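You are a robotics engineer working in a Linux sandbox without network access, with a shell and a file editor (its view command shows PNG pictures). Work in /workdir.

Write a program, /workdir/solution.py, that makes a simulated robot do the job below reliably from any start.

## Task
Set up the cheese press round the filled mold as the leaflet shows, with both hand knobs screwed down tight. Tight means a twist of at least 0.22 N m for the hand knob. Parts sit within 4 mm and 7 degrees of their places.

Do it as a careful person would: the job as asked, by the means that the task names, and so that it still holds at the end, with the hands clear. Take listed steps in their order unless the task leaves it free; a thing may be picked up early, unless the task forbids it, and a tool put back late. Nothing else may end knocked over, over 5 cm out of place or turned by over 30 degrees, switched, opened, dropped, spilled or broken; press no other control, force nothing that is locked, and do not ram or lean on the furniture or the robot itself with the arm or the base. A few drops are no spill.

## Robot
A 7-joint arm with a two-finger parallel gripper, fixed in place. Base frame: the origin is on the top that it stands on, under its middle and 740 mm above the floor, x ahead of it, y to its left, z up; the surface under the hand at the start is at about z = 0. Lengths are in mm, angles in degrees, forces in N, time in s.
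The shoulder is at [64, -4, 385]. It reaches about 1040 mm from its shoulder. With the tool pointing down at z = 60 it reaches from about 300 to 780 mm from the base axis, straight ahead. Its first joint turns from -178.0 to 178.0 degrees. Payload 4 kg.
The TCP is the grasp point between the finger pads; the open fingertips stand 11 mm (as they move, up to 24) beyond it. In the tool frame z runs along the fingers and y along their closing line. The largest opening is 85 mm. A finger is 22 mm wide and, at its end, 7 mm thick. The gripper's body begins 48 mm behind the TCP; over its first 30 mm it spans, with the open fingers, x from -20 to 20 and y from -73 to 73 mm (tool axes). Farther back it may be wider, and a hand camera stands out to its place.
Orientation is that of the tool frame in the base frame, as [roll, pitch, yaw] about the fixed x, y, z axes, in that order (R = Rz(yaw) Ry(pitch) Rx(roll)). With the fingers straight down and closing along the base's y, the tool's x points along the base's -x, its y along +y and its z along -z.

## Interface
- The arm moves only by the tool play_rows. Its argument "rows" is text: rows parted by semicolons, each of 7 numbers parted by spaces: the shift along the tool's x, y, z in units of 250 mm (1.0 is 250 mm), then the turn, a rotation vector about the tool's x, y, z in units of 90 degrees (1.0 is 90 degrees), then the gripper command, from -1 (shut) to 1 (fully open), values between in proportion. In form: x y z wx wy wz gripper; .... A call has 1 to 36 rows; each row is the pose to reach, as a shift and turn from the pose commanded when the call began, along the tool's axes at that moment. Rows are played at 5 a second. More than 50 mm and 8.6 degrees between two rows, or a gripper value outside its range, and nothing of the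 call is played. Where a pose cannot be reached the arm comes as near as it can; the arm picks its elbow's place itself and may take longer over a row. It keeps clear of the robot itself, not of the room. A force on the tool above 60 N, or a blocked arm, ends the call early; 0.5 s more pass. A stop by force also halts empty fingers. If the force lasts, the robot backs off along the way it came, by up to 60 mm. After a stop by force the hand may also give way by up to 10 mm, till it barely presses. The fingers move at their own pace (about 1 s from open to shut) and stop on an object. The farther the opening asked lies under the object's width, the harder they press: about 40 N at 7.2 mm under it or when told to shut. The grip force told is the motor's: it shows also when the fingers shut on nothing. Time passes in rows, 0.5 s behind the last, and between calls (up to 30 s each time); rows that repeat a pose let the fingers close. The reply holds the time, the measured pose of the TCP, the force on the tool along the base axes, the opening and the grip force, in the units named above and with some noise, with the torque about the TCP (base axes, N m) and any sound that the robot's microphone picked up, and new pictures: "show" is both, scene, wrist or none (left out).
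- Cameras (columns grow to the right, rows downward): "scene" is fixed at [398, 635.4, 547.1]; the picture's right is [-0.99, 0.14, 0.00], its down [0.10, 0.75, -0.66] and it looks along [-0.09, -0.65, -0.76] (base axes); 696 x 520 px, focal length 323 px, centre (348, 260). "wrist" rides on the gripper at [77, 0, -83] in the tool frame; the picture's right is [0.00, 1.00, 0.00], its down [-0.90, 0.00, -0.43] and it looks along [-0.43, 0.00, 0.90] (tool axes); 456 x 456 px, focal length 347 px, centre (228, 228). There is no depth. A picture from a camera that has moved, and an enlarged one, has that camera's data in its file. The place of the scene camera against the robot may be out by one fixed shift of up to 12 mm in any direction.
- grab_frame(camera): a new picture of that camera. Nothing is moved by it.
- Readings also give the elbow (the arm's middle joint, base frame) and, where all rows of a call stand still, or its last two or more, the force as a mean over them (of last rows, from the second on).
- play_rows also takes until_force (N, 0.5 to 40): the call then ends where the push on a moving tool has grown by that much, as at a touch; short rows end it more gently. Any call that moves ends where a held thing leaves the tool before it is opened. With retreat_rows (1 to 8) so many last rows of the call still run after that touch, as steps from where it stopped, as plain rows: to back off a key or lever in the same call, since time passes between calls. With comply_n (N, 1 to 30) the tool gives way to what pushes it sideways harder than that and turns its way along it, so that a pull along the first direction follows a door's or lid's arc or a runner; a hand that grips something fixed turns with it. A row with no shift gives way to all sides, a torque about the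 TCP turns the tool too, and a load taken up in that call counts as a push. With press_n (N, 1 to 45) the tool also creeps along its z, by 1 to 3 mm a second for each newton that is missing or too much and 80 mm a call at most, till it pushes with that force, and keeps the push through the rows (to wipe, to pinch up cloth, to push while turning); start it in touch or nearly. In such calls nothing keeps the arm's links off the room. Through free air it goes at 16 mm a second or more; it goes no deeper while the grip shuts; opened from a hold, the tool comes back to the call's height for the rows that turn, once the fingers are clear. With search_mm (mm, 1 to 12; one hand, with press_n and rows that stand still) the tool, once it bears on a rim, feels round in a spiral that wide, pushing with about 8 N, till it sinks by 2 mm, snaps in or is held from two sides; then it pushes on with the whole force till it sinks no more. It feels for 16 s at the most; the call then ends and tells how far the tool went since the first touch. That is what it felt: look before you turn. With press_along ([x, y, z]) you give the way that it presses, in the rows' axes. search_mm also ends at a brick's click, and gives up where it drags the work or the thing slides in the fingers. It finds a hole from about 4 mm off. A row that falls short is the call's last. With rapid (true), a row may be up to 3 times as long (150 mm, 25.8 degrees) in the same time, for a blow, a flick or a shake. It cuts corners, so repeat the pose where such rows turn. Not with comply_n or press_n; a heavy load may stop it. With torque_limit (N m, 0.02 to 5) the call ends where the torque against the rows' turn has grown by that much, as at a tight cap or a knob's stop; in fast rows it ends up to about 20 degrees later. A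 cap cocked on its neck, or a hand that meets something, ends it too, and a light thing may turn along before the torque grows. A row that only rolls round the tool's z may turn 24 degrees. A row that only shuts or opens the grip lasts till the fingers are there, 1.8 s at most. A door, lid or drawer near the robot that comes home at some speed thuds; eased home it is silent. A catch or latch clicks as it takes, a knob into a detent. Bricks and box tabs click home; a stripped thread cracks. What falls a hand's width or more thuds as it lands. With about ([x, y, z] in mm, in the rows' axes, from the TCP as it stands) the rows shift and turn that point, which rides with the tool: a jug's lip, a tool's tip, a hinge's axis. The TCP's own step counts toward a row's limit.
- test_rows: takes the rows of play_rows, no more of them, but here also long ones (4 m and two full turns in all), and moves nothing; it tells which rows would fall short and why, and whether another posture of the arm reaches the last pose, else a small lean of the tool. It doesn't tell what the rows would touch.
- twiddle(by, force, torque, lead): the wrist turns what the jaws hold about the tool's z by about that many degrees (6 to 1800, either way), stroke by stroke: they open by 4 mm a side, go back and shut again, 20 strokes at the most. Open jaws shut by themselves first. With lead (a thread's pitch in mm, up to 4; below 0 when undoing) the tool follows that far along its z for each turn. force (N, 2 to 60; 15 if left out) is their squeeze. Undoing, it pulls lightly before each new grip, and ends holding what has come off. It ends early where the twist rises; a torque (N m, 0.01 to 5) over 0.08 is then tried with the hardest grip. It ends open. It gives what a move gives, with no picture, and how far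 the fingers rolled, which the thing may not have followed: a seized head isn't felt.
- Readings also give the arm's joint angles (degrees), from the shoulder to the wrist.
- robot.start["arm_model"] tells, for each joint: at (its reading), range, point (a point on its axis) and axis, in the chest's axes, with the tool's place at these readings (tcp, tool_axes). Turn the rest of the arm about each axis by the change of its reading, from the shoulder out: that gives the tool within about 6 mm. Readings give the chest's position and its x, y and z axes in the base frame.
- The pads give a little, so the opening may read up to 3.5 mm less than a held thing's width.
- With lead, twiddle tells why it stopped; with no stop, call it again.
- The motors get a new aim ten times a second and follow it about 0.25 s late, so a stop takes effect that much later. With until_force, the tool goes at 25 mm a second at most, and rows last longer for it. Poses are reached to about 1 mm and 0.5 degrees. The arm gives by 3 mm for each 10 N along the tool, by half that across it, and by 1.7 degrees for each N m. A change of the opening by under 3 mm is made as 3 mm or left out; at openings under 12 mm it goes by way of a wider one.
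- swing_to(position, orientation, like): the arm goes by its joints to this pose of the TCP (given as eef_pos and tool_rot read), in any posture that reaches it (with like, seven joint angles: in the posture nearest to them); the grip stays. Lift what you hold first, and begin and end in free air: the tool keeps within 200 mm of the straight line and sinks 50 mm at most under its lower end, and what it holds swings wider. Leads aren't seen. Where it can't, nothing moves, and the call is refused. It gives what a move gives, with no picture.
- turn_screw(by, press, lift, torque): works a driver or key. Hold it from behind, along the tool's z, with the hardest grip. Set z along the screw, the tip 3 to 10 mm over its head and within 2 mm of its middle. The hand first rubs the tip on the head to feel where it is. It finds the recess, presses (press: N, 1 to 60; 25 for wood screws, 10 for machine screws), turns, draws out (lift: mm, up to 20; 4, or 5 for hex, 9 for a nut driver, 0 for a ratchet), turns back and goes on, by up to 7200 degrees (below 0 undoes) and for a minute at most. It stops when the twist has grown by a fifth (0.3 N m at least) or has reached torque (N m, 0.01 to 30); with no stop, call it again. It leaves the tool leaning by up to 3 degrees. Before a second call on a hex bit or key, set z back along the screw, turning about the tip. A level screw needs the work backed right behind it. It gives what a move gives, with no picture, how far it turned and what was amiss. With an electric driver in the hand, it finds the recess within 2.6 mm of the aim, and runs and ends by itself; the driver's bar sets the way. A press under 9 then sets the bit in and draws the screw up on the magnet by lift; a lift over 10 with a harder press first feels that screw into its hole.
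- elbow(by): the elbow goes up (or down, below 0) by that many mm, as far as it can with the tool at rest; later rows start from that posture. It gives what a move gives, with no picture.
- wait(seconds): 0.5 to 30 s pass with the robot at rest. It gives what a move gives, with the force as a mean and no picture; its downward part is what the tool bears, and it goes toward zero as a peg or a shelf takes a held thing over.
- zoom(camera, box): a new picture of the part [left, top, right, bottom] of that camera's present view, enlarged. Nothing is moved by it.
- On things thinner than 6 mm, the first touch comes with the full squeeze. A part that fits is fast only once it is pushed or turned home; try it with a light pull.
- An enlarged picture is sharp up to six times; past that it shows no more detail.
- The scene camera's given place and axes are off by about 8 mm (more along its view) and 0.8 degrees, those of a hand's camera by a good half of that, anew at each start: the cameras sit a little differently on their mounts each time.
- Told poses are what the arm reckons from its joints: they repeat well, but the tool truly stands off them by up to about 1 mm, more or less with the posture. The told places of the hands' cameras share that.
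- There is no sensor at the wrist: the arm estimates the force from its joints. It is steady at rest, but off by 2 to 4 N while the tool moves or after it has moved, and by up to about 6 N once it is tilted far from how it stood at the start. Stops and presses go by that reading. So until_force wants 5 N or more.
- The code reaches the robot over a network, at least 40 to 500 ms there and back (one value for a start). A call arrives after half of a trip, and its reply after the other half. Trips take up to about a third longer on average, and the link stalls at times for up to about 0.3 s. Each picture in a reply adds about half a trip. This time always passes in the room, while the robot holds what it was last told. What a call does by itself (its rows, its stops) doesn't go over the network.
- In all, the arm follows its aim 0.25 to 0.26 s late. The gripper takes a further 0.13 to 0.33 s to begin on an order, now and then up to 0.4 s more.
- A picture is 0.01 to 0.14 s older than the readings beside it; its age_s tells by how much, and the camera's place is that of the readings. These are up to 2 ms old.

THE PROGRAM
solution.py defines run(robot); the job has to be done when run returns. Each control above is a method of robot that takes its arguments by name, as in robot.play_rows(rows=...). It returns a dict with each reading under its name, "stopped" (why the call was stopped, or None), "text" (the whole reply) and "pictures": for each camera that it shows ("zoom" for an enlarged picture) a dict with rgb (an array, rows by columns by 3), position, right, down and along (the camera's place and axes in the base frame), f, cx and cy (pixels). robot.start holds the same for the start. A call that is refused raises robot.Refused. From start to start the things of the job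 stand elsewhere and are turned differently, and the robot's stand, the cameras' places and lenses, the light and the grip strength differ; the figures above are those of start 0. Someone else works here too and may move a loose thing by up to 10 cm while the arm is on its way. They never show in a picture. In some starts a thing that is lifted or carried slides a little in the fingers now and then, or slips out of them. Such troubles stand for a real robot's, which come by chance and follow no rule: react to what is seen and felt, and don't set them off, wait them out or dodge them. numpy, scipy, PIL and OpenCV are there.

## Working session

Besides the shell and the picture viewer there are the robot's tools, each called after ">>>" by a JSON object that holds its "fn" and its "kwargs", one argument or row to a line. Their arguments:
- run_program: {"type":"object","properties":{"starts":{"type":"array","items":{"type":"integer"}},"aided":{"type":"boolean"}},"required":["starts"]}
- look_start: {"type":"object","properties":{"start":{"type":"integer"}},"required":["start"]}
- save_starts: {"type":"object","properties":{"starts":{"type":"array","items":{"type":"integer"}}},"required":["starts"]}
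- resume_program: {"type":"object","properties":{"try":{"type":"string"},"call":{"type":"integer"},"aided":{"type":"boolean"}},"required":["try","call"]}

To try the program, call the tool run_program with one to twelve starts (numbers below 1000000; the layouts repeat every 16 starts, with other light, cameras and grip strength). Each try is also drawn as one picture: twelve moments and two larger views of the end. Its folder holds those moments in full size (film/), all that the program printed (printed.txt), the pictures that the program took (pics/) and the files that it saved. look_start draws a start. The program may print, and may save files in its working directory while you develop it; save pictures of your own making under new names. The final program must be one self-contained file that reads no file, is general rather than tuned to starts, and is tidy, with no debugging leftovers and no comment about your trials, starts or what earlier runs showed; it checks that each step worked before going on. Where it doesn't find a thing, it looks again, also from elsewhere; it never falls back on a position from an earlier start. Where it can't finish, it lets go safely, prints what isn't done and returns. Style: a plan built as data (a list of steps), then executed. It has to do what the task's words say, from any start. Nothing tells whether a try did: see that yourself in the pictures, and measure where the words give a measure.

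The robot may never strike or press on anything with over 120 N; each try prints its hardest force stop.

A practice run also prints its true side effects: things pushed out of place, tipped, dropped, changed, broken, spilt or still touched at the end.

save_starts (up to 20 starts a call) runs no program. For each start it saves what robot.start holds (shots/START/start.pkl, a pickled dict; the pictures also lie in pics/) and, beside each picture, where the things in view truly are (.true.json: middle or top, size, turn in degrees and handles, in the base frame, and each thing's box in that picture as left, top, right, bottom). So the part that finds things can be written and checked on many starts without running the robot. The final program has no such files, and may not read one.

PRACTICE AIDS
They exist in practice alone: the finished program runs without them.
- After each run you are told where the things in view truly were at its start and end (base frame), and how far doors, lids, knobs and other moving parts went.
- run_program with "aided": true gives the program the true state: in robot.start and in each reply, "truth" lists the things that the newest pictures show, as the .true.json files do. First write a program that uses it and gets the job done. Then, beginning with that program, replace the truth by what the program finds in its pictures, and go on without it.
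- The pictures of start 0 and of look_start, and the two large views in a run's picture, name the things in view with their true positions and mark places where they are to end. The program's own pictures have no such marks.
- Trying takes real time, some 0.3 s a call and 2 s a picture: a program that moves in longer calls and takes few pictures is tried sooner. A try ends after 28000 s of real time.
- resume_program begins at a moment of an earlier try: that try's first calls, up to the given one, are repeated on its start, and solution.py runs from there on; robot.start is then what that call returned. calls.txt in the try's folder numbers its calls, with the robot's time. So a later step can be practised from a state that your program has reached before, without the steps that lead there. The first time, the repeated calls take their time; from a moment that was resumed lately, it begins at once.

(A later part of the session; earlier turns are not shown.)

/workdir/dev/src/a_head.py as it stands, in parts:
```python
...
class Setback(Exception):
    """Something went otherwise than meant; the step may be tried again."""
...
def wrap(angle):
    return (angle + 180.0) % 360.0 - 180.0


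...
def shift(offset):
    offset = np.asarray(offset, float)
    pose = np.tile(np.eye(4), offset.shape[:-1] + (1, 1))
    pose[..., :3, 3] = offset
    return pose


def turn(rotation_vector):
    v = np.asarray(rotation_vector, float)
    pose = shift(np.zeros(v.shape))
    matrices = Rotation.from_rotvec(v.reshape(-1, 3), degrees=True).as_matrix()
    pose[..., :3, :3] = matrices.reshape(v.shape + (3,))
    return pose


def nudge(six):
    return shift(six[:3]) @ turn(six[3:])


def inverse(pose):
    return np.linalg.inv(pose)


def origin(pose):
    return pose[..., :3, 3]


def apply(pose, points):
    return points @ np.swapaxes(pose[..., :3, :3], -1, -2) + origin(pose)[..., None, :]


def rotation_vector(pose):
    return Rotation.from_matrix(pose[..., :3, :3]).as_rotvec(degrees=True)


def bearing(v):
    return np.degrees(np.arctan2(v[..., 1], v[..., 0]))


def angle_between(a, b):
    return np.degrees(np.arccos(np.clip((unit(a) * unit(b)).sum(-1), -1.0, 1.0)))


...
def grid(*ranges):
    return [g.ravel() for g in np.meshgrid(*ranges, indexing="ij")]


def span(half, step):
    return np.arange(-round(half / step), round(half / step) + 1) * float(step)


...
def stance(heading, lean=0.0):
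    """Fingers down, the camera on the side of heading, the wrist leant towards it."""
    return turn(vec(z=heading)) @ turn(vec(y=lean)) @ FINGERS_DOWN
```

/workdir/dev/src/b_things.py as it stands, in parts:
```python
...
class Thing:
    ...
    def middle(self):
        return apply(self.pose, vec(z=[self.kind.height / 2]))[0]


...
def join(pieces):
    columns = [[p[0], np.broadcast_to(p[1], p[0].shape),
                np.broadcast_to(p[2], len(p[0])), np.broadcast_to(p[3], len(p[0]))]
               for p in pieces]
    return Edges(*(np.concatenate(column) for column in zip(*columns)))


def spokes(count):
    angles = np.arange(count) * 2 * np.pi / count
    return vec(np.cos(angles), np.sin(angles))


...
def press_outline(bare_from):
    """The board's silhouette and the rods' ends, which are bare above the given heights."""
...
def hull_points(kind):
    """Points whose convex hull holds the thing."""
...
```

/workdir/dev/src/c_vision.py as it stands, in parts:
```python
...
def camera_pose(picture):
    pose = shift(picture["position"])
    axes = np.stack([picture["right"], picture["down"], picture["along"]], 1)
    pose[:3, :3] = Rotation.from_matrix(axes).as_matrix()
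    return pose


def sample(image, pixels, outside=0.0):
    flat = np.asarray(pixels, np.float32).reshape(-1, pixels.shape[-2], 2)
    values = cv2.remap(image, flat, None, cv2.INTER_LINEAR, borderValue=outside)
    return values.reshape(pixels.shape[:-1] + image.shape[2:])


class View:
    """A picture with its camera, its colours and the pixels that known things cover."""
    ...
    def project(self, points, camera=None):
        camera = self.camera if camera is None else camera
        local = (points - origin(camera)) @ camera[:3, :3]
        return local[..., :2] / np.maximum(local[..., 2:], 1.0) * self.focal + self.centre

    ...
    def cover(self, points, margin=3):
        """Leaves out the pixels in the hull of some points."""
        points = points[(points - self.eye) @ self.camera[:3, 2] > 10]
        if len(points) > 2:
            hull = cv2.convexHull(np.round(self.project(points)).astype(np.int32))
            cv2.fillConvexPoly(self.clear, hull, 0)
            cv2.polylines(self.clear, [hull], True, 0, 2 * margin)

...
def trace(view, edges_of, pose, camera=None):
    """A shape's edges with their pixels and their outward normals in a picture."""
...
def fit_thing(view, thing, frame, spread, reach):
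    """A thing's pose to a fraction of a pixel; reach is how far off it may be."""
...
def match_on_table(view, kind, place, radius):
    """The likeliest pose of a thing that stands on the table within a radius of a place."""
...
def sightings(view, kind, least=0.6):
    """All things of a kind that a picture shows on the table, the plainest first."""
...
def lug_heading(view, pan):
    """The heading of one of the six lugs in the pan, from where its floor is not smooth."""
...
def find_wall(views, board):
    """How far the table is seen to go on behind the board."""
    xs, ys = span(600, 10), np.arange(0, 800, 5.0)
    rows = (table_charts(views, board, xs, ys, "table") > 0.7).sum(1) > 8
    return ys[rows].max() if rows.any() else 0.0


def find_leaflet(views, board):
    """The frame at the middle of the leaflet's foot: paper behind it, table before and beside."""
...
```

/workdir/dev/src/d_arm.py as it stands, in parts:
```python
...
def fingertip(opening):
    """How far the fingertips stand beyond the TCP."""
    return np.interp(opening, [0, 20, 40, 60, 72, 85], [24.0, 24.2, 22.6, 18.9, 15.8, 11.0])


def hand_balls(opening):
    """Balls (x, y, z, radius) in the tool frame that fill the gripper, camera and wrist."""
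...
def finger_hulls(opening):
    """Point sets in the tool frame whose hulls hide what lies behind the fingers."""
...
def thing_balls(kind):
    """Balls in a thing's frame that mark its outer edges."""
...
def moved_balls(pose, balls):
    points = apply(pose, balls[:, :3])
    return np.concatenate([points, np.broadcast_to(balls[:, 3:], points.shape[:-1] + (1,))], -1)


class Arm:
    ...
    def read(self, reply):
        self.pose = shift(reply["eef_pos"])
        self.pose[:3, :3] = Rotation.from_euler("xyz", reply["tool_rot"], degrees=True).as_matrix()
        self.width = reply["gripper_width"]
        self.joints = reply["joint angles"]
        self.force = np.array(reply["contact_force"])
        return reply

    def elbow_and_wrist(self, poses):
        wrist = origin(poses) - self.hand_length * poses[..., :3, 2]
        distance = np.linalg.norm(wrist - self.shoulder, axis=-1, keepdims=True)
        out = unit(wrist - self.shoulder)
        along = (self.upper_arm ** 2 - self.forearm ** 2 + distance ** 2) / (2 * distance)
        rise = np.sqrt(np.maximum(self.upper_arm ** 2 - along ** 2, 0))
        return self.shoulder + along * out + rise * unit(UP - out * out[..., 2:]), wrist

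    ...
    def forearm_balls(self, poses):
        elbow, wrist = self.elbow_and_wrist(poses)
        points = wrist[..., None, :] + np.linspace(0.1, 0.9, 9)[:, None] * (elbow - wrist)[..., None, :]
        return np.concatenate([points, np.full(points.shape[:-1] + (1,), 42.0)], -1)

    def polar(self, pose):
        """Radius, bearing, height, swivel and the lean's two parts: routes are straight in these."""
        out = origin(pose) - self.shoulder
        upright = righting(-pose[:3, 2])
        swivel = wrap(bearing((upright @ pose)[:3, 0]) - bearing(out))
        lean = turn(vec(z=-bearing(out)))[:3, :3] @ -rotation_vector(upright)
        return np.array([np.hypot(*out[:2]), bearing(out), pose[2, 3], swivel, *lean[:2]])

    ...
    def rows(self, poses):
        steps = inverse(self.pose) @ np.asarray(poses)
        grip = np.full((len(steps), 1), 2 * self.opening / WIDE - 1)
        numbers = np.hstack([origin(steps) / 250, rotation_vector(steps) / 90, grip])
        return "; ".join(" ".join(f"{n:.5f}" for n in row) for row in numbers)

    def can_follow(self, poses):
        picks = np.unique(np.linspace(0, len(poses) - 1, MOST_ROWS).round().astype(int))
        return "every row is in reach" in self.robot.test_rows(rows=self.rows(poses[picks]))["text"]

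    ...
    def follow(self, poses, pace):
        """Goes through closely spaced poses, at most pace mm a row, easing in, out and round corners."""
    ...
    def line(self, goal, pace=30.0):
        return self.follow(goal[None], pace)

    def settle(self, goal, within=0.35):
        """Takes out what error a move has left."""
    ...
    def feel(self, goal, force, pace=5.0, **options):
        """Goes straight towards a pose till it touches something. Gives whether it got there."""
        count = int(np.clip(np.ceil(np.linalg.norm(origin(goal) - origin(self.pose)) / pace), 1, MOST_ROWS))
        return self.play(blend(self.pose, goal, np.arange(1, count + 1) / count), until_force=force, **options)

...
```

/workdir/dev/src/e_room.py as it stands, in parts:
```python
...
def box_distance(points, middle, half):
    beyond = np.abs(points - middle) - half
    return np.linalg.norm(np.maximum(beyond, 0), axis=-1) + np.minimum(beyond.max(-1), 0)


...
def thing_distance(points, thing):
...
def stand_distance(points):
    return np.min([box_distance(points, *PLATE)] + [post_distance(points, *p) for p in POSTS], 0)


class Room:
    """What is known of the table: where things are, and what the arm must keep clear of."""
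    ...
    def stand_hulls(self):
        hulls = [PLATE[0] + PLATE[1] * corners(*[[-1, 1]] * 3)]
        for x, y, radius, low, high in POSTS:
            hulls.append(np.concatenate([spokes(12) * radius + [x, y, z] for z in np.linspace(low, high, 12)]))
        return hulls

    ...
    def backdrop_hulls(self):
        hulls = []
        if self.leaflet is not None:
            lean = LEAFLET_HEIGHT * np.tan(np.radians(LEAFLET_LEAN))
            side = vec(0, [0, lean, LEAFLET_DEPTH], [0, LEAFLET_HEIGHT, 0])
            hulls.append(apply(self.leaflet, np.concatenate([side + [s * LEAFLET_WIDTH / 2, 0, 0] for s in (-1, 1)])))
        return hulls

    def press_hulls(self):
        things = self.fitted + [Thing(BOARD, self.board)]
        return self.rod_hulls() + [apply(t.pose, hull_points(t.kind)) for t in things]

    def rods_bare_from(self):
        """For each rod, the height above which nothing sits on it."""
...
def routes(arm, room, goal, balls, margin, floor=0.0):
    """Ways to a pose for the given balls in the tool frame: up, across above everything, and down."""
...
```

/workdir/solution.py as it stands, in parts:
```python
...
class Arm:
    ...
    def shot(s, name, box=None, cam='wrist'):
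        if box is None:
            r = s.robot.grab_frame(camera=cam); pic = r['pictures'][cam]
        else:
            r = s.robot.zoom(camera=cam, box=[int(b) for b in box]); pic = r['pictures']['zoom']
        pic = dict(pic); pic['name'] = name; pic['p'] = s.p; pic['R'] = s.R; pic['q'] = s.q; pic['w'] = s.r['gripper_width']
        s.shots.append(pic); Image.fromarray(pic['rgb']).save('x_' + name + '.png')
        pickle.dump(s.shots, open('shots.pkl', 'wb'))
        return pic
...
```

```bash
cd /workdir/dev/src; cat > f_work.py <<'EOF'
# ---------------------------------------------------------------- the plan

@dataclass(frozen=True)
class Step:
    action: str                 # the Worker's method that does it
    words: str
    kind: Kind
    place: float = 0.0          # along the line of the rods
    entry: float = 0.0          # height of the part's foot where it meets its guide
    seat: float = 0.0           # height of its foot where it comes to rest


RODS = (("first", -ROD_OFFSET), ("second", ROD_OFFSET))
PLAN = [
    Step("add_part", "whey pan between the pins", PAN, 0.0, PIN_TOP, 32.0),
    Step("add_part", "filled mold in the pan", MOLD, 0.0, 52.0, 34.5),
    Step("add_part", "follower on the curd", FOLLOWER, 0.0, 112.5, 87.5),
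    Step("add_part", "pusher block on the follower", PUSHER, 0.0, 125.5, 99.5),
    Step("add_part", "pressure bar over both rods", BAR, 0.0, ROD_TOP, 145.5),
    *(Step("add_part", f"spring on the {n} rod", SPRING, x, ROD_TOP, 163.5) for n, x in RODS),
    *(Step("add_part", f"thrust collar on the {n} rod", COLLAR, x, ROD_TOP, 197.5) for n, x in RODS),
    *(Step("add_knob", f"hand knob screwed onto the {n} rod", KNOB, x, ROD_TOP, 208.5) for n, x in RODS),
]

# Where to look for things, in the board's frame.
LOOKOUTS = ((-320, 40), (320, 80), (0, -220), (0, 260), (-470, -220), (470, -220), (-470, 260), (560, 60))
HOVER = 70.0                    # between the look at a part and the grip on it
BAR_GRIP = 20.0                 # off the bar's middle, so that one of its holes is in view
THREAD_PITCH, TIGHT = 1.25, 0.34


class Worker:
    def __init__(self, robot):
        self.robot = robot
        self.arm = Arm(robot)
        self.room = Room()
        self.mount = np.eye(4)  # the hand camera's true pose in its told one
        self.held = None        # with its pose in the tool frame
        self.overviews = []

    # ------------------------------------------------------------ looking and travelling

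    def look(self, fingers_margin=4):
        picture = self.robot.grab_frame(camera="wrist")["pictures"]["wrist"]
        view = View(picture, self.mount)
        view.tool = camera_pose(picture) @ inverse(self.arm.told_mount)
        for hull in finger_hulls(self.arm.width):
            view.cover(apply(view.tool, hull), fingers_margin)
        return view

    def look_at_table(self):
        """A picture in which only loose things and the table are left."""
        view = self.look()
        for hull in self.room.stand_hulls() + self.room.backdrop_hulls() + self.room.press_hulls():
            view.cover(hull)
        return view

    def balls(self):
        balls = [hand_balls(self.arm.width), hand_balls(self.arm.opening)]
        if self.held:
            return np.concatenate([balls[0], moved_balls(self.held.pose, thing_balls(self.held.kind))])
        return np.concatenate(balls)

    def floor(self):
        """How high to stay on the way: above all loose things, wherever they may be moved to."""
        if self.room.leaflet is None:
            return LEAFLET_HEIGHT + 20
        return max([t.kind.height for t in self.room.loose], default=0) + 15

    def travel(self, goal):
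        """Goes to a pose. Gives False, without moving, where there is no way."""
        for margin in (18.0, 8.0):
            for way in routes(self.arm, self.room, goal, self.balls(), margin, self.floor()):
                if self.arm.can_follow(way):
                    if not self.arm.follow(way, 30.0 if self.held else 42.0):
                        raise Setback("the way was cut short")
                    return True
        return False

    def travel_to_any(self, goals, costs, tries=6):
        """Goes to the cheapest of some poses that it can get to, and gives that one's index."""
        for k in np.argsort(costs)[:tries]:
            if np.isfinite(costs[k]) and self.travel(goals[k]):
                return k
        raise Setback("found no way there")

    def swivels(self, poses):
        wrist = self.arm.elbow_and_wrist(poses)[1]
        return wrap(bearing(poses[..., :3, 0]) - bearing(wrist - self.arm.shoulder))

    def room_for(self, poses, balls, but=(), spare=0.0):
        """The clearance at each pose; minus infinity where the arm can't take the pose."""
        clearance = np.full(len(poses), -np.inf)
        able = self.arm.reaches(poses, spare) & (np.abs(self.swivels(poses)) < MOST_SWIVEL)
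        if able.any():
            clearance[able] = np.minimum(self.room.clearance(moved_balls(poses[able], balls), but),
                                         self.room.clearance(self.arm.forearm_balls(poses[able]), but))
        return clearance

    def aim_at(self, point, distance, swivel=0.0, lean=-20.0):
        """Brings a point into the middle of the hand camera's view."""
        headings, leans, distances = grid(span(180, 15)[1:], np.arange(-55, 40, 10.0),
                                          distance * np.array([0.8, 1.0, 1.2]))
        poses = stance(headings, leans)
        camera = poses @ self.arm.told_mount
        eyes = point - distances[:, None] * camera[:, :3, 2]
        poses = shift(eyes - origin(camera)) @ poses
        sight = point + np.linspace(0.05, 1, 30)[:, None] * (eyes - point)[:, None]
        good = ((self.room_for(poses, self.balls(), spare=10) > 25) & (camera[:, 2, 2] < -0.65)
                & (poses[:, 2, 3] > self.floor() + 30) & (poses[:, 2, 3] < 440))
        costs = (np.abs(leans - lean) + 0.2 * np.abs(self.swivels(poses) - swivel)
                 + 60 * np.abs(distances / distance - 1) + 60 * (stand_distance(sight).min(1) < 15))
        self.travel_to_any(poses, np.where(good, costs, np.inf))

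    # ------------------------------------------------------------ finding the press and the parts

    def guesses_at_press(self):
        """Places where the press may be: as the scene camera shows it, then all round."""
        view = View(self.robot.grab_frame(camera="scene")["pictures"]["scene"])
        for thing in sightings(view, BOARD, 0.35)[:2]:
            yield thing.middle
        for heading in (0, 45, -45, 90, -90):
            yield apply(turn([0, 0, heading]), vec([460.0]))[0]

    def find_press(self):
        for guess in self.guesses_at_press():
            self.aim_at(guess, 470.0)
            found = sightings(self.look(25), BOARD)
            if found:
                pose = found[0].pose
                self.room.board = pose @ turn([0, 0, 180 * (origin(inverse(pose))[1] > 0)])
                if self.calibrate():
                    return
        raise Setback("the press base was not found")

    def calibrate(self):
        """Finds the camera's place on its mount together with the press, from several sides."""
        views = []
        for swivel, lean in ((-110, -25), (-40, -5), (40, -15), (110, -25)):
            self.aim_at(origin(self.room.board) + [0, 0, 60], 410.0, swivel, lean)
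            views.append(self.look(20))
        board, spread = self.room.board, (15, 15, 0.7, 0, 0, 3)
        for edges_of, reaches, colour in ((press_outline({}), (24, 24, 16, 10, 6), "wood"),
                                          (press_outline({}), (5, 3, 2), None),
                                          (press_outline(self.room.rods_bare_from()), (5, 4, 3, 2, 2), None)):
            board[2, 3] = 0
            board, change, share = fit(views, edges_of, board, board, spread, reaches,
                                       (5, 5, 6, 0.5, 0.5, 0.5), colour)
            self.mount = self.mount @ change
            for view in views:
                view.camera = view.camera @ change
        self.room.board = board
        self.overviews = views
        return share > 0.6

    def still_loose(self, kind):
        """How many things of a kind must be lying on the table."""
        away = self.room.fitted + [self.held] * bool(self.held)
        return sum(s.kind is kind and s.action != "tighten" for s in PLAN) - sum(t.kind is kind for t in away)

    def take_stock(self, view):
        """Brings the list of loose things up to date with a picture."""
        kinds = {step.kind for step in PLAN if self.still_loose(step.kind) > 0}
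        things = [t for kind in kinds for t in sightings(view, kind)]
        for thing in self.room.loose:
            pixels = view.project(apply(thing.pose, hull_points(thing.kind) * [0.8, 0.8, 1]))
            if (sample(view.clear, pixels) * sample(view.colour("table"), pixels)).mean() < 0.6:
                things.append(thing)
        kept = []
        for thing in sorted(things, key=lambda t: -t.score):
            apart = all(thing_distance(thing.middle[None], t)[0] > 0.3 * thing.kind.radius for t in kept)
            if apart and sum(t.kind is thing.kind for t in kept) < self.still_loose(thing.kind):
                kept.append(thing)
        self.room.loose = kept

    def lookout(self, spot):
        return apply(self.room.board, vec([spot[0]], [spot[1]]))[0]

    def survey(self):
        """Finds the wall, the leaflet and the parts."""
        room = self.room
        for count, spot in enumerate(LOOKOUTS):
            try:
                self.aim_at(self.lookout(spot), 540.0)
            except Setback:
                continue
            self.overviews.append(self.look())
            if count == 0:
                continue
            room.wall = find_wall(self.overviews, room.board)
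            score, leaflet = find_leaflet(self.overviews, room.board)
            if score > 0.45:
                room.leaflet = leaflet
                for view in self.overviews:
                    for hull in room.stand_hulls() + room.backdrop_hulls() + room.press_hulls():
                        view.cover(hull)
                    self.take_stock(view)
                if all(sum(t.kind is s.kind for t in room.loose) == self.still_loose(s.kind) for s in PLAN):
                    return
        if room.leaflet is None:
            raise Setback("the leaflet was not found")

    def search(self, kind, near):
        """Looks for a part, first round a point and then all over the table."""
        spots = sorted((self.lookout(s) for s in LOOKOUTS), key=lambda p: np.linalg.norm(p - near))
        for swivel in (0, 90):
            for point, distance in [(near, 400.0)] + [(p, 500.0) for p in spots]:
                try:
                    self.aim_at(point, distance, swivel)
                except Setback:
                    continue
                self.take_stock(self.look_at_table())
                if sum(t.kind is kind for t in self.room.loose) == self.still_loose(kind):
                    return
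        if not any(t.kind is kind for t in self.room.loose):
            raise Setback(f"no {kind.name} was found")

    # ------------------------------------------------------------ picking up

    def grips(self, thing, opening):
        """Tool poses for gripping a thing, their costs, and which of them are square to it."""
        kind, heading = thing.kind, bearing(thing.pose[:3, 0])
        headings = heading + (np.array([0, 180.0]) if kind is BAR else
                              np.arange(0, 360, 60.0) if kind is PAN else np.arange(0, 360, 7.5))
        sides = ([BAR_GRIP, 0, -45, 45] if kind is BAR else
                 [-kind.grip_offset, kind.grip_offset] if kind.grip_offset else [0])
        headings, leans, sides = grid(headings, span(64, 4), sides)
        bite = (kind.height - kind.grip_floor) / 2
        slant = np.radians(leans)
        height = kind.grip_floor + np.maximum(bite, bite * np.cos(slant) + FINGER_HALF_WIDTH * np.abs(np.sin(slant)))
        aside = vec(sides, 0, height) if kind is BAR else vec(0, sides, height)
        poses = (shift(origin(thing.pose)) @ turn(vec(z=headings)) @ shift(aside) @ stance(0 * leans, leans)
                 @ shift([0, 0, bite - fingertip(kind.grip_width)]))
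        square = (leans == 0) & ((sides == BAR_GRIP) | (kind is not BAR))
        balls = hand_balls(opening)
        clearance = np.min([self.room_for(poses @ shift([0, 0, -back]), balls, [thing]) - margin
                            for back, margin in ((0, 0), (HOVER / 2, 0), (HOVER, 6))], 0)
        body = moved_balls(poses, balls[balls[:, 2] < -20])
        good = (clearance > 3) & ((body[..., 2] - body[..., 3]).min(1) > 4) & self.arm.reaches(shift(30 * UP) @ poses)
        costs = (100 * ~square + 2 * np.abs(leans) + 0.1 * np.abs(self.swivels(poses))
                 - 3 * np.clip(clearance, 0, 16) + 12 * ~self.arm.reaches(poses, 8))
        return poses, np.where(good, costs, np.inf), square

    def measure(self, thing, radius):
        """A close look at a part on the table. Gives its pose, or None where it isn't there."""
        view = self.look_at_table()
        seen = match_on_table(view, thing.kind, origin(thing.pose), radius)
        if seen.score < 0.45:
            self.take_stock(view)
            return None
        seen = fit_thing(view, seen, seen.pose, (3, 3, 0.4, 0, 0, 2 * (thing.kind is BAR)), 2.5)
        if thing.kind is PAN:
            return shift(origin(seen.pose)) @ turn(vec(z=lug_heading(view, seen)))
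        return seen.pose

    def reach_for(self, thing):
        """Brings the open fingers round a part. Gives the part's pose in the tool frame."""
        arm = self.arm
        arm.opening = min(thing.kind.grip_width + 20, WIDE)
        for _ in range(4):
            poses, costs, square = self.grips(thing, arm.opening)
            hovers = poses @ shift([0, 0, -HOVER])
            errors = inverse(arm.pose) @ hovers
            here = (np.linalg.norm(origin(errors), axis=1) < 12) & (np.abs(rotation_vector(errors)).max(1) < 4)
            costs = costs - 15 * here
            k = np.argmin(costs)
            if here[k] and np.isfinite(costs[k]):
                break
            self.travel_to_any(hovers, costs)
            pose = self.measure(thing, 20)
            if pose is None:
                self.room.loose = [t for t in self.room.loose if t is not thing]
                raise Setback(f"the {thing.kind.name} is not where it was")
            thing.pose = pose
        else:
            raise Setback(f"found no grip on the {thing.kind.name}")
        relative = inverse(poses[k]) @ thing.pose
        arm.line(hovers[k])
        if not arm.feel(poses[k], 9.0):
            arm.line(hovers[k])
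            raise Setback(f"the fingers met something on the way to the {thing.kind.name}")
        view = self.look()
        seen = scan(view, thing.kind, [thing.pose], vec(*grid(span(9, 1.5), span(9, 1.5))), 2.0, False)
        seen = fit_thing(view, seen, seen.pose, (2, 2, 0.4, 0, 0, 1 * (thing.kind is BAR)), 2.0)
        note("before closing", seen.score, origin(seen.pose) - origin(thing.pose))
        if seen.score < 0.3 or np.linalg.norm(origin(seen.pose) - origin(thing.pose)) > 4:
            arm.line(hovers[k])
            raise Setback(f"the {thing.kind.name} is not between the fingers")
        thing.pose = seen.pose
        arm.settle(thing.pose @ inverse(relative), 0.5)
        return relative, square[k]

    def pick_up(self, thing):
        """Grips a part and lifts it a little. Gives whether the grip is square to it."""
        arm, kind = self.arm, thing.kind
        relative, square = self.reach_for(thing)
        arm.grip(0)
        note("gripped", kind.name, arm.width, square)
        if not max(kind.grip_width - 5, 0.5) < arm.width < kind.grip_width + 3:
            arm.grip(kind.grip_width + 20)
            arm.line(arm.pose @ shift([0, 0, -HOVER]))
            raise Setback(f"the fingers did not shut on the {kind.name}")
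        self.room.loose.remove(thing)
        self.held = Thing(kind, relative)
        lifts = np.concatenate([vec(z=[25.0])] + [spokes(12) * r + 25 * UP for r in (10, 20, 35, 50)])
        poses = shift(lifts) @ arm.pose
        above = apply(poses, moved_balls(relative, thing_balls(kind))[:, :3]) * [1, 1, 0] + PLATE[0] * UP
        free = (box_distance(above, *PLATE).min(1) > 18) & (self.room_for(poses, self.balls()) > 2)
        if not arm.line(poses[np.argmax(free)], 10.0):
            raise Setback(f"the {kind.name} did not come up")
        return square

    def fetch(self, kind):
        """Gets a part of a kind into a square grip, moving it to an easier place first if need be."""
        for _ in range(3):
            if not any(t.kind is kind for t in self.room.loose):
                self.search(kind, origin(self.arm.pose) * [1, 1, 0])
            if self.pick_up(next(t for t in self.room.loose if t.kind is kind)):
                return
            self.set_aside()
        raise Setback(f"found no square grip on the {kind.name}")

    # ------------------------------------------------------------ putting down

    def check_grip(self, view):
        """Finds how the part sits in the fingers now."""
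        kind, expected = self.held.kind, view.tool @ self.held.pose
        pivot = view.tool @ shift([0, 0, fingertip(kind.grip_width) - (kind.height - kind.grip_floor) / 2])
        poses = pivot @ turn(vec(y=span(16, 4))) @ inverse(pivot) @ expected
        x, z = grid(span(12, 1.5), span(12, 1.5))
        seen = scan(view, kind, poses, vec(x, 0, z) @ view.tool[:3, :3].T, 1.5, False)
        spread = (4, 0.5, 4, 1.0, 6, 1.0 * (kind is BAR or kind.grip_offset > 0))
        slid = fit_thing(view, seen, pivot, spread, 2.5)
        same = fit_thing(view, Thing(kind, expected), pivot, spread, 1.5)
        best = slid if slid.score > same.score + 0.08 else same
        change = inverse(pivot) @ best.pose @ inverse(expected) @ pivot
        note("in hand", kind.name, seen.score, slid.score, same.score, origin(change), rotation_vector(change))
        if best.score < 0.3:
            raise Setback(f"the {kind.name} is not seen in the fingers")
        self.held.pose = inverse(view.tool) @ best.pose

    def check_press(self, view):
        """Brings the press's pose up to date with a picture from close by."""
        if self.held:
            view.cover(apply(view.tool @ self.held.pose, hull_points(self.held.kind)))
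        board = self.room.board
        pose, _, share = fit([view], press_outline(self.room.rods_bare_from()), board, board,
                             (0.5, 0.5, 0.1, 0, 0, 0.1), (4, 3, 2))
        note("press", share, origin(inverse(board) @ pose), rotation_vector(inverse(board) @ pose))
        self.room.board = pose

    def let_go(self, back=HOVER):
        arm, kind = self.arm, self.held.kind
        thing = Thing(kind, arm.pose @ self.held.pose, 1.0)
        self.held = None
        arm.grip(kind.grip_width + 14)
        arm.line(arm.pose @ shift([0, 0, -back]), 20.0)
        return thing

    def set_aside(self):
        """Puts the held part down on a free spot where it can be gripped squarely."""
        arm, room, kind = self.arm, self.room, self.held.kind
        spots = apply(room.board, vec(*grid(span(520, 40), span(280, 40))))
        size = max(kind.half_length, kind.radius)
        radii = np.linalg.norm((spots - arm.shoulder)[:, :2], axis=1)
        space = np.minimum(room.distance(spots + 10 * UP), room.distance(spots + 90 * UP)) - size
        costs = np.linalg.norm(spots - origin(arm.pose), axis=1) - 5 * np.minimum(space, 80)
        good = np.flatnonzero((space > 25) & (radii > 300 + size) & (radii < 680 - size))
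        spots = spots[good[np.argsort(costs[good])][:12]]
        which, headings = grid(np.arange(len(spots)), np.arange(0, 360, 15.0))
        targets = shift(spots[which]) @ turn(vec(z=headings))
        poses = targets @ inverse(self.held.pose)
        clearance = np.min([self.room_for(p, self.balls(), spare=10) for p in
                            (poses, shift(40 * UP) @ poses, poses @ shift([0, 0, -HOVER]))], 0)
        costs = 3 * which + 0.3 * np.abs(self.swivels(poses))
        k = self.travel_to_any(shift(40 * UP) @ poses, np.where(clearance > 20, costs, np.inf))
        self.check_grip(self.look())
        goal = targets[k] @ inverse(self.held.pose)
        arm.line(shift(15 * UP) @ goal)
        arm.feel(shift(-4 * UP) @ goal, 6.0, 2.5)
        room.loose.insert(0, self.let_go())

    def bring_over(self, step):
        """Carries the held part to just above its place. Gives that place's pose at table height."""
        arm, room, kind = self.arm, self.room, step.kind
        headings = np.arange(0, 360, 180.0 if kind is BAR else 60.0 if kind is PAN else 15.0)
        places = shift([step.place, 0, 0]) @ turn(vec(z=headings))
        poses = room.board @ places @ inverse(self.held.pose)
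        aside = [0, 0, 0] if step.entry < ROD_TOP else [0, 34, 0] if kind is BAR else [-kind.radius - 2, 0, 0]
        hovers = shift((step.entry + 22) * UP) @ poses @ shift(aside)
        balls = hand_balls(kind.grip_width + 14)
        clearance = np.min([self.room_for(p, balls[balls[:, 2] < -20], spare=5) for p in
                            (hovers, shift(step.seat * UP) @ poses, shift((step.seat + HOVER) * UP) @ poses)], 0)
        costs = 0.2 * np.abs(self.swivels(hovers)) - np.clip(clearance, 0, 35)
        k = self.travel_to_any(hovers, np.where(clearance > 4, costs, np.inf))
        view = self.look()
        self.check_grip(view)
        self.check_press(view)
        place = room.board @ places[k]
        if kind in (MOLD, FOLLOWER, PUSHER):
            place[:2, 3] = room.fitted[-1].pose[:2, 3]
        return place

    def foot(self):
        """The height of the held part's foot above the table."""
        return (self.arm.pose @ self.held.pose)[2, 3] - self.room.board[2, 3]

    def lower_onto(self, step):
        arm = self.arm
        place = self.bring_over(step)

        def tool_at(height):
            return shift(height * UP) @ place @ inverse(self.held.pose)

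        arm.line(tool_at(step.entry + 14))
        arm.line(tool_at(step.entry + 4))
        arm.settle(tool_at(step.entry + 3))
        note("lined up", origin(arm.pose) - origin(tool_at(step.entry + 3)), arm.force)
        arm.feel(tool_at(step.seat - 6), 7.0, 3.0)
        note("lowered", self.foot(), origin(arm.pose) - origin(tool_at(self.foot())), arm.force)
        return place

    def add_part(self, step):
        self.fetch(step.kind)
        self.lower_onto(step)
        thing = self.let_go()
        view = self.look()
        seen = fit_thing(view, thing, thing.pose, (2, 2, 2, 1.5, 1.5, 1.0 * (step.kind is BAR)), 2.0)
        note("placed", seen.score, origin(inverse(self.room.board) @ seen.pose), angle_between(seen.pose[:3, 2], UP))
        self.room.fitted.append(seen)

    def add_knob(self, step):
        self.fetch(KNOB)
        self.lower_onto(step)
        for _ in range(3):
            reply = self.arm.read(self.robot.twiddle(by=1800, force=20, torque=TIGHT, lead=THREAD_PITCH))
            note("twiddle", self.foot(), reply["text"])
        thing = self.let_go()
        self.look()
        self.room.fitted.append(thing)


def run(robot):
    worker = Worker(robot)
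    worker.find_press()
    worker.survey()
    for step in PLAN:
        note("STEP", step.words)
        getattr(worker, step.action)(step)
EOF
cd ..; cat > hooks.py <<'EOF'

# ---- development hooks
import pickle as _pk, time as _time, traceback as _tb
from PIL import Image as _Im
np.set_printoptions(precision=2, suppress=True, linewidth=220)
_D = dict(n=0, t=0, calls=0, rec=[], log=open('calls.log', 'w'))
def note(*a):
    print('[%.0f c%d p%d]' % (_D['t'], _D['calls'], _D['n']), *[round(float(x), 2) if isinstance(x, (float, np.floating)) else x for x in a])
class _Spy:
    def __init__(s, r): s._r = r; s.start = r.start; s.Refused = r.Refused
    def __getattr__(s, n):
        def f(**k):
            r = getattr(s._r, n)(**k); _D['calls'] += 1; _D['t'] = r.get('time', _D['t'])
            extra = [l for l in r['text'].split('\n') if l.split(':')[0] not in ('time','eef_pos','tool_rot','contact_force','ft_torque','gripper_width','finger_force','joint angles','elbow','chest position','chest axes',"joints allow a turn about the tool's z of")]
            print(_D['calls'], n, {a: (b if a != 'rows' else b.count(';') + 1) for a, b in k.items()}, *[r.get(x) for x in ('time','eef_pos','tool_rot','contact_force','ft_torque','gripper_width','finger_force','joint angles')], extra, file=_D['log'], flush=True)
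            if n == 'play_rows' and [e for e in extra if 'as much as was asked' not in e and 'mean force' not in e]: note('   !', [e[:130] for e in extra])
            if n == 'test_rows' and 'every row' not in r['text']: note('   test', r['text'][:150])
            for c, p in r['pictures'].items(): _D['n'] += 1; _D['pic'] = p
            return r
        return f
_look = Worker.look
def _spy_look(self, *a, **k):
    v = _look(self, *a, **k); v.n = _D['n']; v.raw = _D['pic']['rgb']; v.ov = v.raw.copy()
    import sys
    _D['rec'].append(dict(n=v.n, pic={a: b for a, b in _D['pic'].items() if a != 'rgb'}, mount=self.mount, tool=v.tool, width=self.arm.width, by=sys._getframe(1).f_code.co_name + '/' + sys._getframe(2).f_code.co_name, board=self.room.board, leaflet=self.room.leaflet, held=self.held and (self.held.kind.name, self.held.pose.copy()), loose=[(t.kind.name, t.pose.copy()) for t in self.room.loose], fitted=[(t.kind.name, t.pose.copy()) for t in self.room.fitted]))
    _D.setdefault('views', []).append(v)
    for old in _D['views'][:-14]: _save(old)
    del _D['views'][:-14]
    return v
def _save(v):
    im = v.ov.copy(); edge = cv2.morphologyEx(np.uint8(v.clear > .5), cv2.MORPH_GRADIENT, np.ones((2, 2), np.uint8)) > 0; im[edge] = (255, 255, 0)
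    cv2.putText(im, str(v.n), (8, 24), 0, .7, (255, 255, 255), 2); _Im.fromarray(im).save('v%03d.jpg' % v.n, quality=90)
Worker.look = _spy_look
_fit = fit
def fit(views, edges_of, *a, **k):
    r = _fit(views, edges_of, *a, **k)
    for v in views:
        if hasattr(v, 'ov'):
            if len(views) > 1: v.ov = v.raw.copy()
            e, px, _ = trace(v, edges_of, r[0], v.camera @ r[1])
            for u in px[e.seen & (sample(v.clear, px) > .5)]: cv2.circle(v.ov, tuple(int(c) for c in u * 16), 13, (255, 0, 255), -1, cv2.LINE_AA, 4)
    if len(views) > 1: note('calib', r[2], origin(r[0]), bearing(r[0][:3, 0]), origin(r[1]), rotation_vector(r[1]))
    return r
_survey = Worker.survey
def _spy_survey(self):
    _survey(self); r = self.room
    note('survey', r.wall, origin(inverse(r.board) @ r.leaflet), [(t.kind.name[-6:], *origin(t.pose)[:2].round().astype(int).tolist(), round(float(t.score), 2)) for t in r.loose])
Worker.survey = _spy_survey
_sb = Setback.__init__
def _spy_sb(self, *a): note('SETBACK', *a); _sb(self, *a)
Setback.__init__ = _spy_sb
_run = run
def run(robot):
    t0 = _time.process_time()
    try: _run(_Spy(robot))
    except Exception: print(_tb.format_exc()[-900:])
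    finally:
        for v in _D.get('views', []): _save(v)
        _pk.dump(_D['rec'], open('rec.pkl', 'wb')); note('cpu', _time.process_time() - t0)
EOF
cat > build.sh <<'EOF'
#!/bin/sh
cd /workdir/dev; cat src/[a-z]_*.py hooks.py "$@" > ../solution.py; python3 -m py_compile ../solution.py; rm -rf ../__pycache__; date
EOF
chmod +x build.sh; ./build.sh
cat > fake.py <<'EOF'
"""Offline planner check on the true layouts with an ideal arm."""
import sys, pickle, json, time, glob
exec(''.join(open(f).read() for f in sorted(glob.glob('/workdir/dev/src/[a-z]_*.py'))))
np.set_printoptions(precision=0, suppress=True, linewidth=200)
def note(*a): pass
NM={'whey pan':PAN,'filled cheese mold':MOLD,'follower':FOLLOWER,'pusher block':PUSHER,'pressure bar':BAR,'press spring':SPRING,'thrust collar':COLLAR,'hand knob':KNOB}
class Fake:
    def __init__(s,start):
        s.start=start; s.pose=shift(start['eef_pos']); s.pose[:3,:3]=Rotation.from_euler('xyz',start['tool_rot'],degrees=True).as_matrix(); s.t=0; s.w=85; s.minc=99; s.first=True
    def test_rows(s,rows): return {'text':'every row is in reach'}
    def play_rows(s,rows,**k):
        a=np.array([[float(x) for x in r.split()] for r in rows.split(';')]); assert len(a)<=36
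        P=s.pose@shift(a[:,:3]*250)@turn(a[:,3:6]*90); Q=np.concatenate([[s.pose],P]); d=inverse(Q[:-1])@Q[1:]
        assert np.linalg.norm(origin(d),axis=1).max()<50 and np.linalg.norm(rotation_vector(d),axis=1).max()<8.6,(np.linalg.norm(origin(d),axis=1),np.linalg.norm(rotation_vector(d),axis=1))
        s.pose=P[-1]; s.t+=len(a)*.2+.7; s.w=(a[-1,6]+1)*42.5
        if s.worker.target is not None and s.w<1: s.w=s.worker.target.grip_width
        return dict(eef_pos=list(origin(s.pose)),tool_rot=list(Rotation.from_matrix(s.pose[:3,:3]).as_euler('xyz',degrees=True)),gripper_width=s.w,contact_force=[0,0,0],stopped=None,text='',time=s.t,**{'joint angles':[0,0,0,0,0,0,s.worker.arm.polar(s.pose)[3]]})
def world(i):
    s=pickle.load(open(f'/workdir/shots/{i}/start.pkl','rb'))
    T=[json.load(open(f'/workdir/shots/{j}/pics/000_{c}.true.json'))['things'] for j in (i%16,i%16+16) for c in ('scene','wrist')]
    b=[t for t in sum(T,[]) if t['name']=='cheese press base'][0]
    f=Fake(s); w=Worker(f); f.worker=w; w.target=None
    w.room.board=nudge([*b['centre'][:2],0,0,0,b['yaw']]); w.room.wall=455
    lf=[t for t in sum(T,[]) if t['name']=='cheese press leaflet']
    w.lf=nudge([*lf[0]['centre'][:2],0,0,0,lf[0]['yaw']])@shift([0,-96,0]) if lf else w.room.board@shift([290,218,0])
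    w.all=[Thing(NM[t['name']],nudge([*t['centre'][:2],0,0,0,t['yaw']]),1) for t in T[0] if t['name'] in NM]
    return f,w
if __name__=='__main__':
  for i in map(int,sys.argv[1:]):
    f,w=world(i); t0=time.time(); out=[]
    class V: tool=np.eye(4)
    w.look=lambda *a:V(); w.measure=lambda t,r:t.pose; w.check_grip=w.check_press=lambda v:None
    scan=lambda v,k,p,*a:Thing(k,p[0],1); fit_thing=lambda v,t,*a:Thing(t.kind,t.pose,1)
    try:
        for sw,le in ((-110,-25),(-40,-5),(40,-15),(110,-25)): w.aim_at(origin(w.room.board)+[0,0,60],410.,sw,le)
        for sp in LOOKOUTS[:2]: w.aim_at(w.lookout(sp),540.)
        w.room.leaflet=w.lf; w.room.loose=w.all
        og=w.arm.grip
        def grip(o):
            if o==0:
                p=w.arm.polar(w.arm.pose); l=np.hypot(*p[4:])
                if l>1: out.append('%s r%.0f lean%.0f sw%.0f d%.0f'%(w.target.name[-6:],p[0],l,p[3],np.linalg.norm(w.arm.elbow_and_wrist(w.arm.pose)[1]-w.arm.shoulder)))
            og(o)
        w.arm.grip=grip
        for st in PLAN:
            if st.action=='tighten': continue
            w.target=st.kind; w.fetch(st.kind); pl=w.lower_onto(st); w.arm.line(shift(st.seat*UP)@pl@inverse(w.held.pose)); w.room.fitted.append(w.let_go())
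    except Setback as e: out.append('FAIL %s: %s'%(w.target and w.target.name,e))
    print(i,'t%.0f cpu%.0f'%(f.t,time.time()-t0),out,flush=True)
EOF
export OMP_NUM_THREADS=1 OPENBLAS_NUM_THREADS=1; python3 fake.py 0 1 2 3 4 5 6 7 > /tmp/f1 2>&1 & python3 fake.py 8 9 10 11 12 13 14 15 > /tmp/f2 2>&1; wait; cat /tmp/f1 /tmp/f2
```

```text
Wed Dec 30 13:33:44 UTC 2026
0 t360 cpu5 ['re bar r731 lean4 sw-20 d712']
1 t370 cpu5 [' block r243 lean4 sw-3 d267', 'd knob r776 lean12 sw0 d714']
2 t386 cpu5 [' block r205 lean12 sw2 d272', 'spring r148 lean24 sw-40 d265']
3 t362 cpu5 []
4 t385 cpu5 ['re bar r730 lean4 sw66 d723', 'spring r869 lean32 sw-3 d710']
5 t343 cpu5 []
6 t405 cpu5 ['d mold r803 lean16 sw22 d725', ' block r161 lean20 sw1 d272', 'd knob r733 lean4 sw-4 d713']
7 t344 cpu4 []
8 t363 cpu5 ['spring r231 lean8 sw-0 d277']
9 t309 cpu11 [' block r163 lean20 sw3 d274', 'FAIL hand knob: found no way there']
10 t338 cpu5 []
11 t404 cpu5 ['llower r248 lean4 sw0 d272', 'collar r251 lean4 sw-1 d277', 'd knob r901 lean40 sw-1 d712', 'd knob r864 lean28 sw-3 d724']
12 t291 cpu10 ['FAIL hand knob: found no way there']
13 t413 cpu5 [' block r116 lean28 sw2 d270', 'spring r230 lean8 sw-19 d274', 'collar r250 lean4 sw4 d276', 'd knob r950 lean52 sw-5 d727']
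14 t336 cpu6 ['spring r608 lean20 sw-29 d704', 'spring r820 lean20 sw3 d716', 'd knob r242 lean20 sw-10 d352', 'FAIL hand knob: found no way there']
15 t360 cpu6 [' block r116 lean28 sw-1 d270']
```

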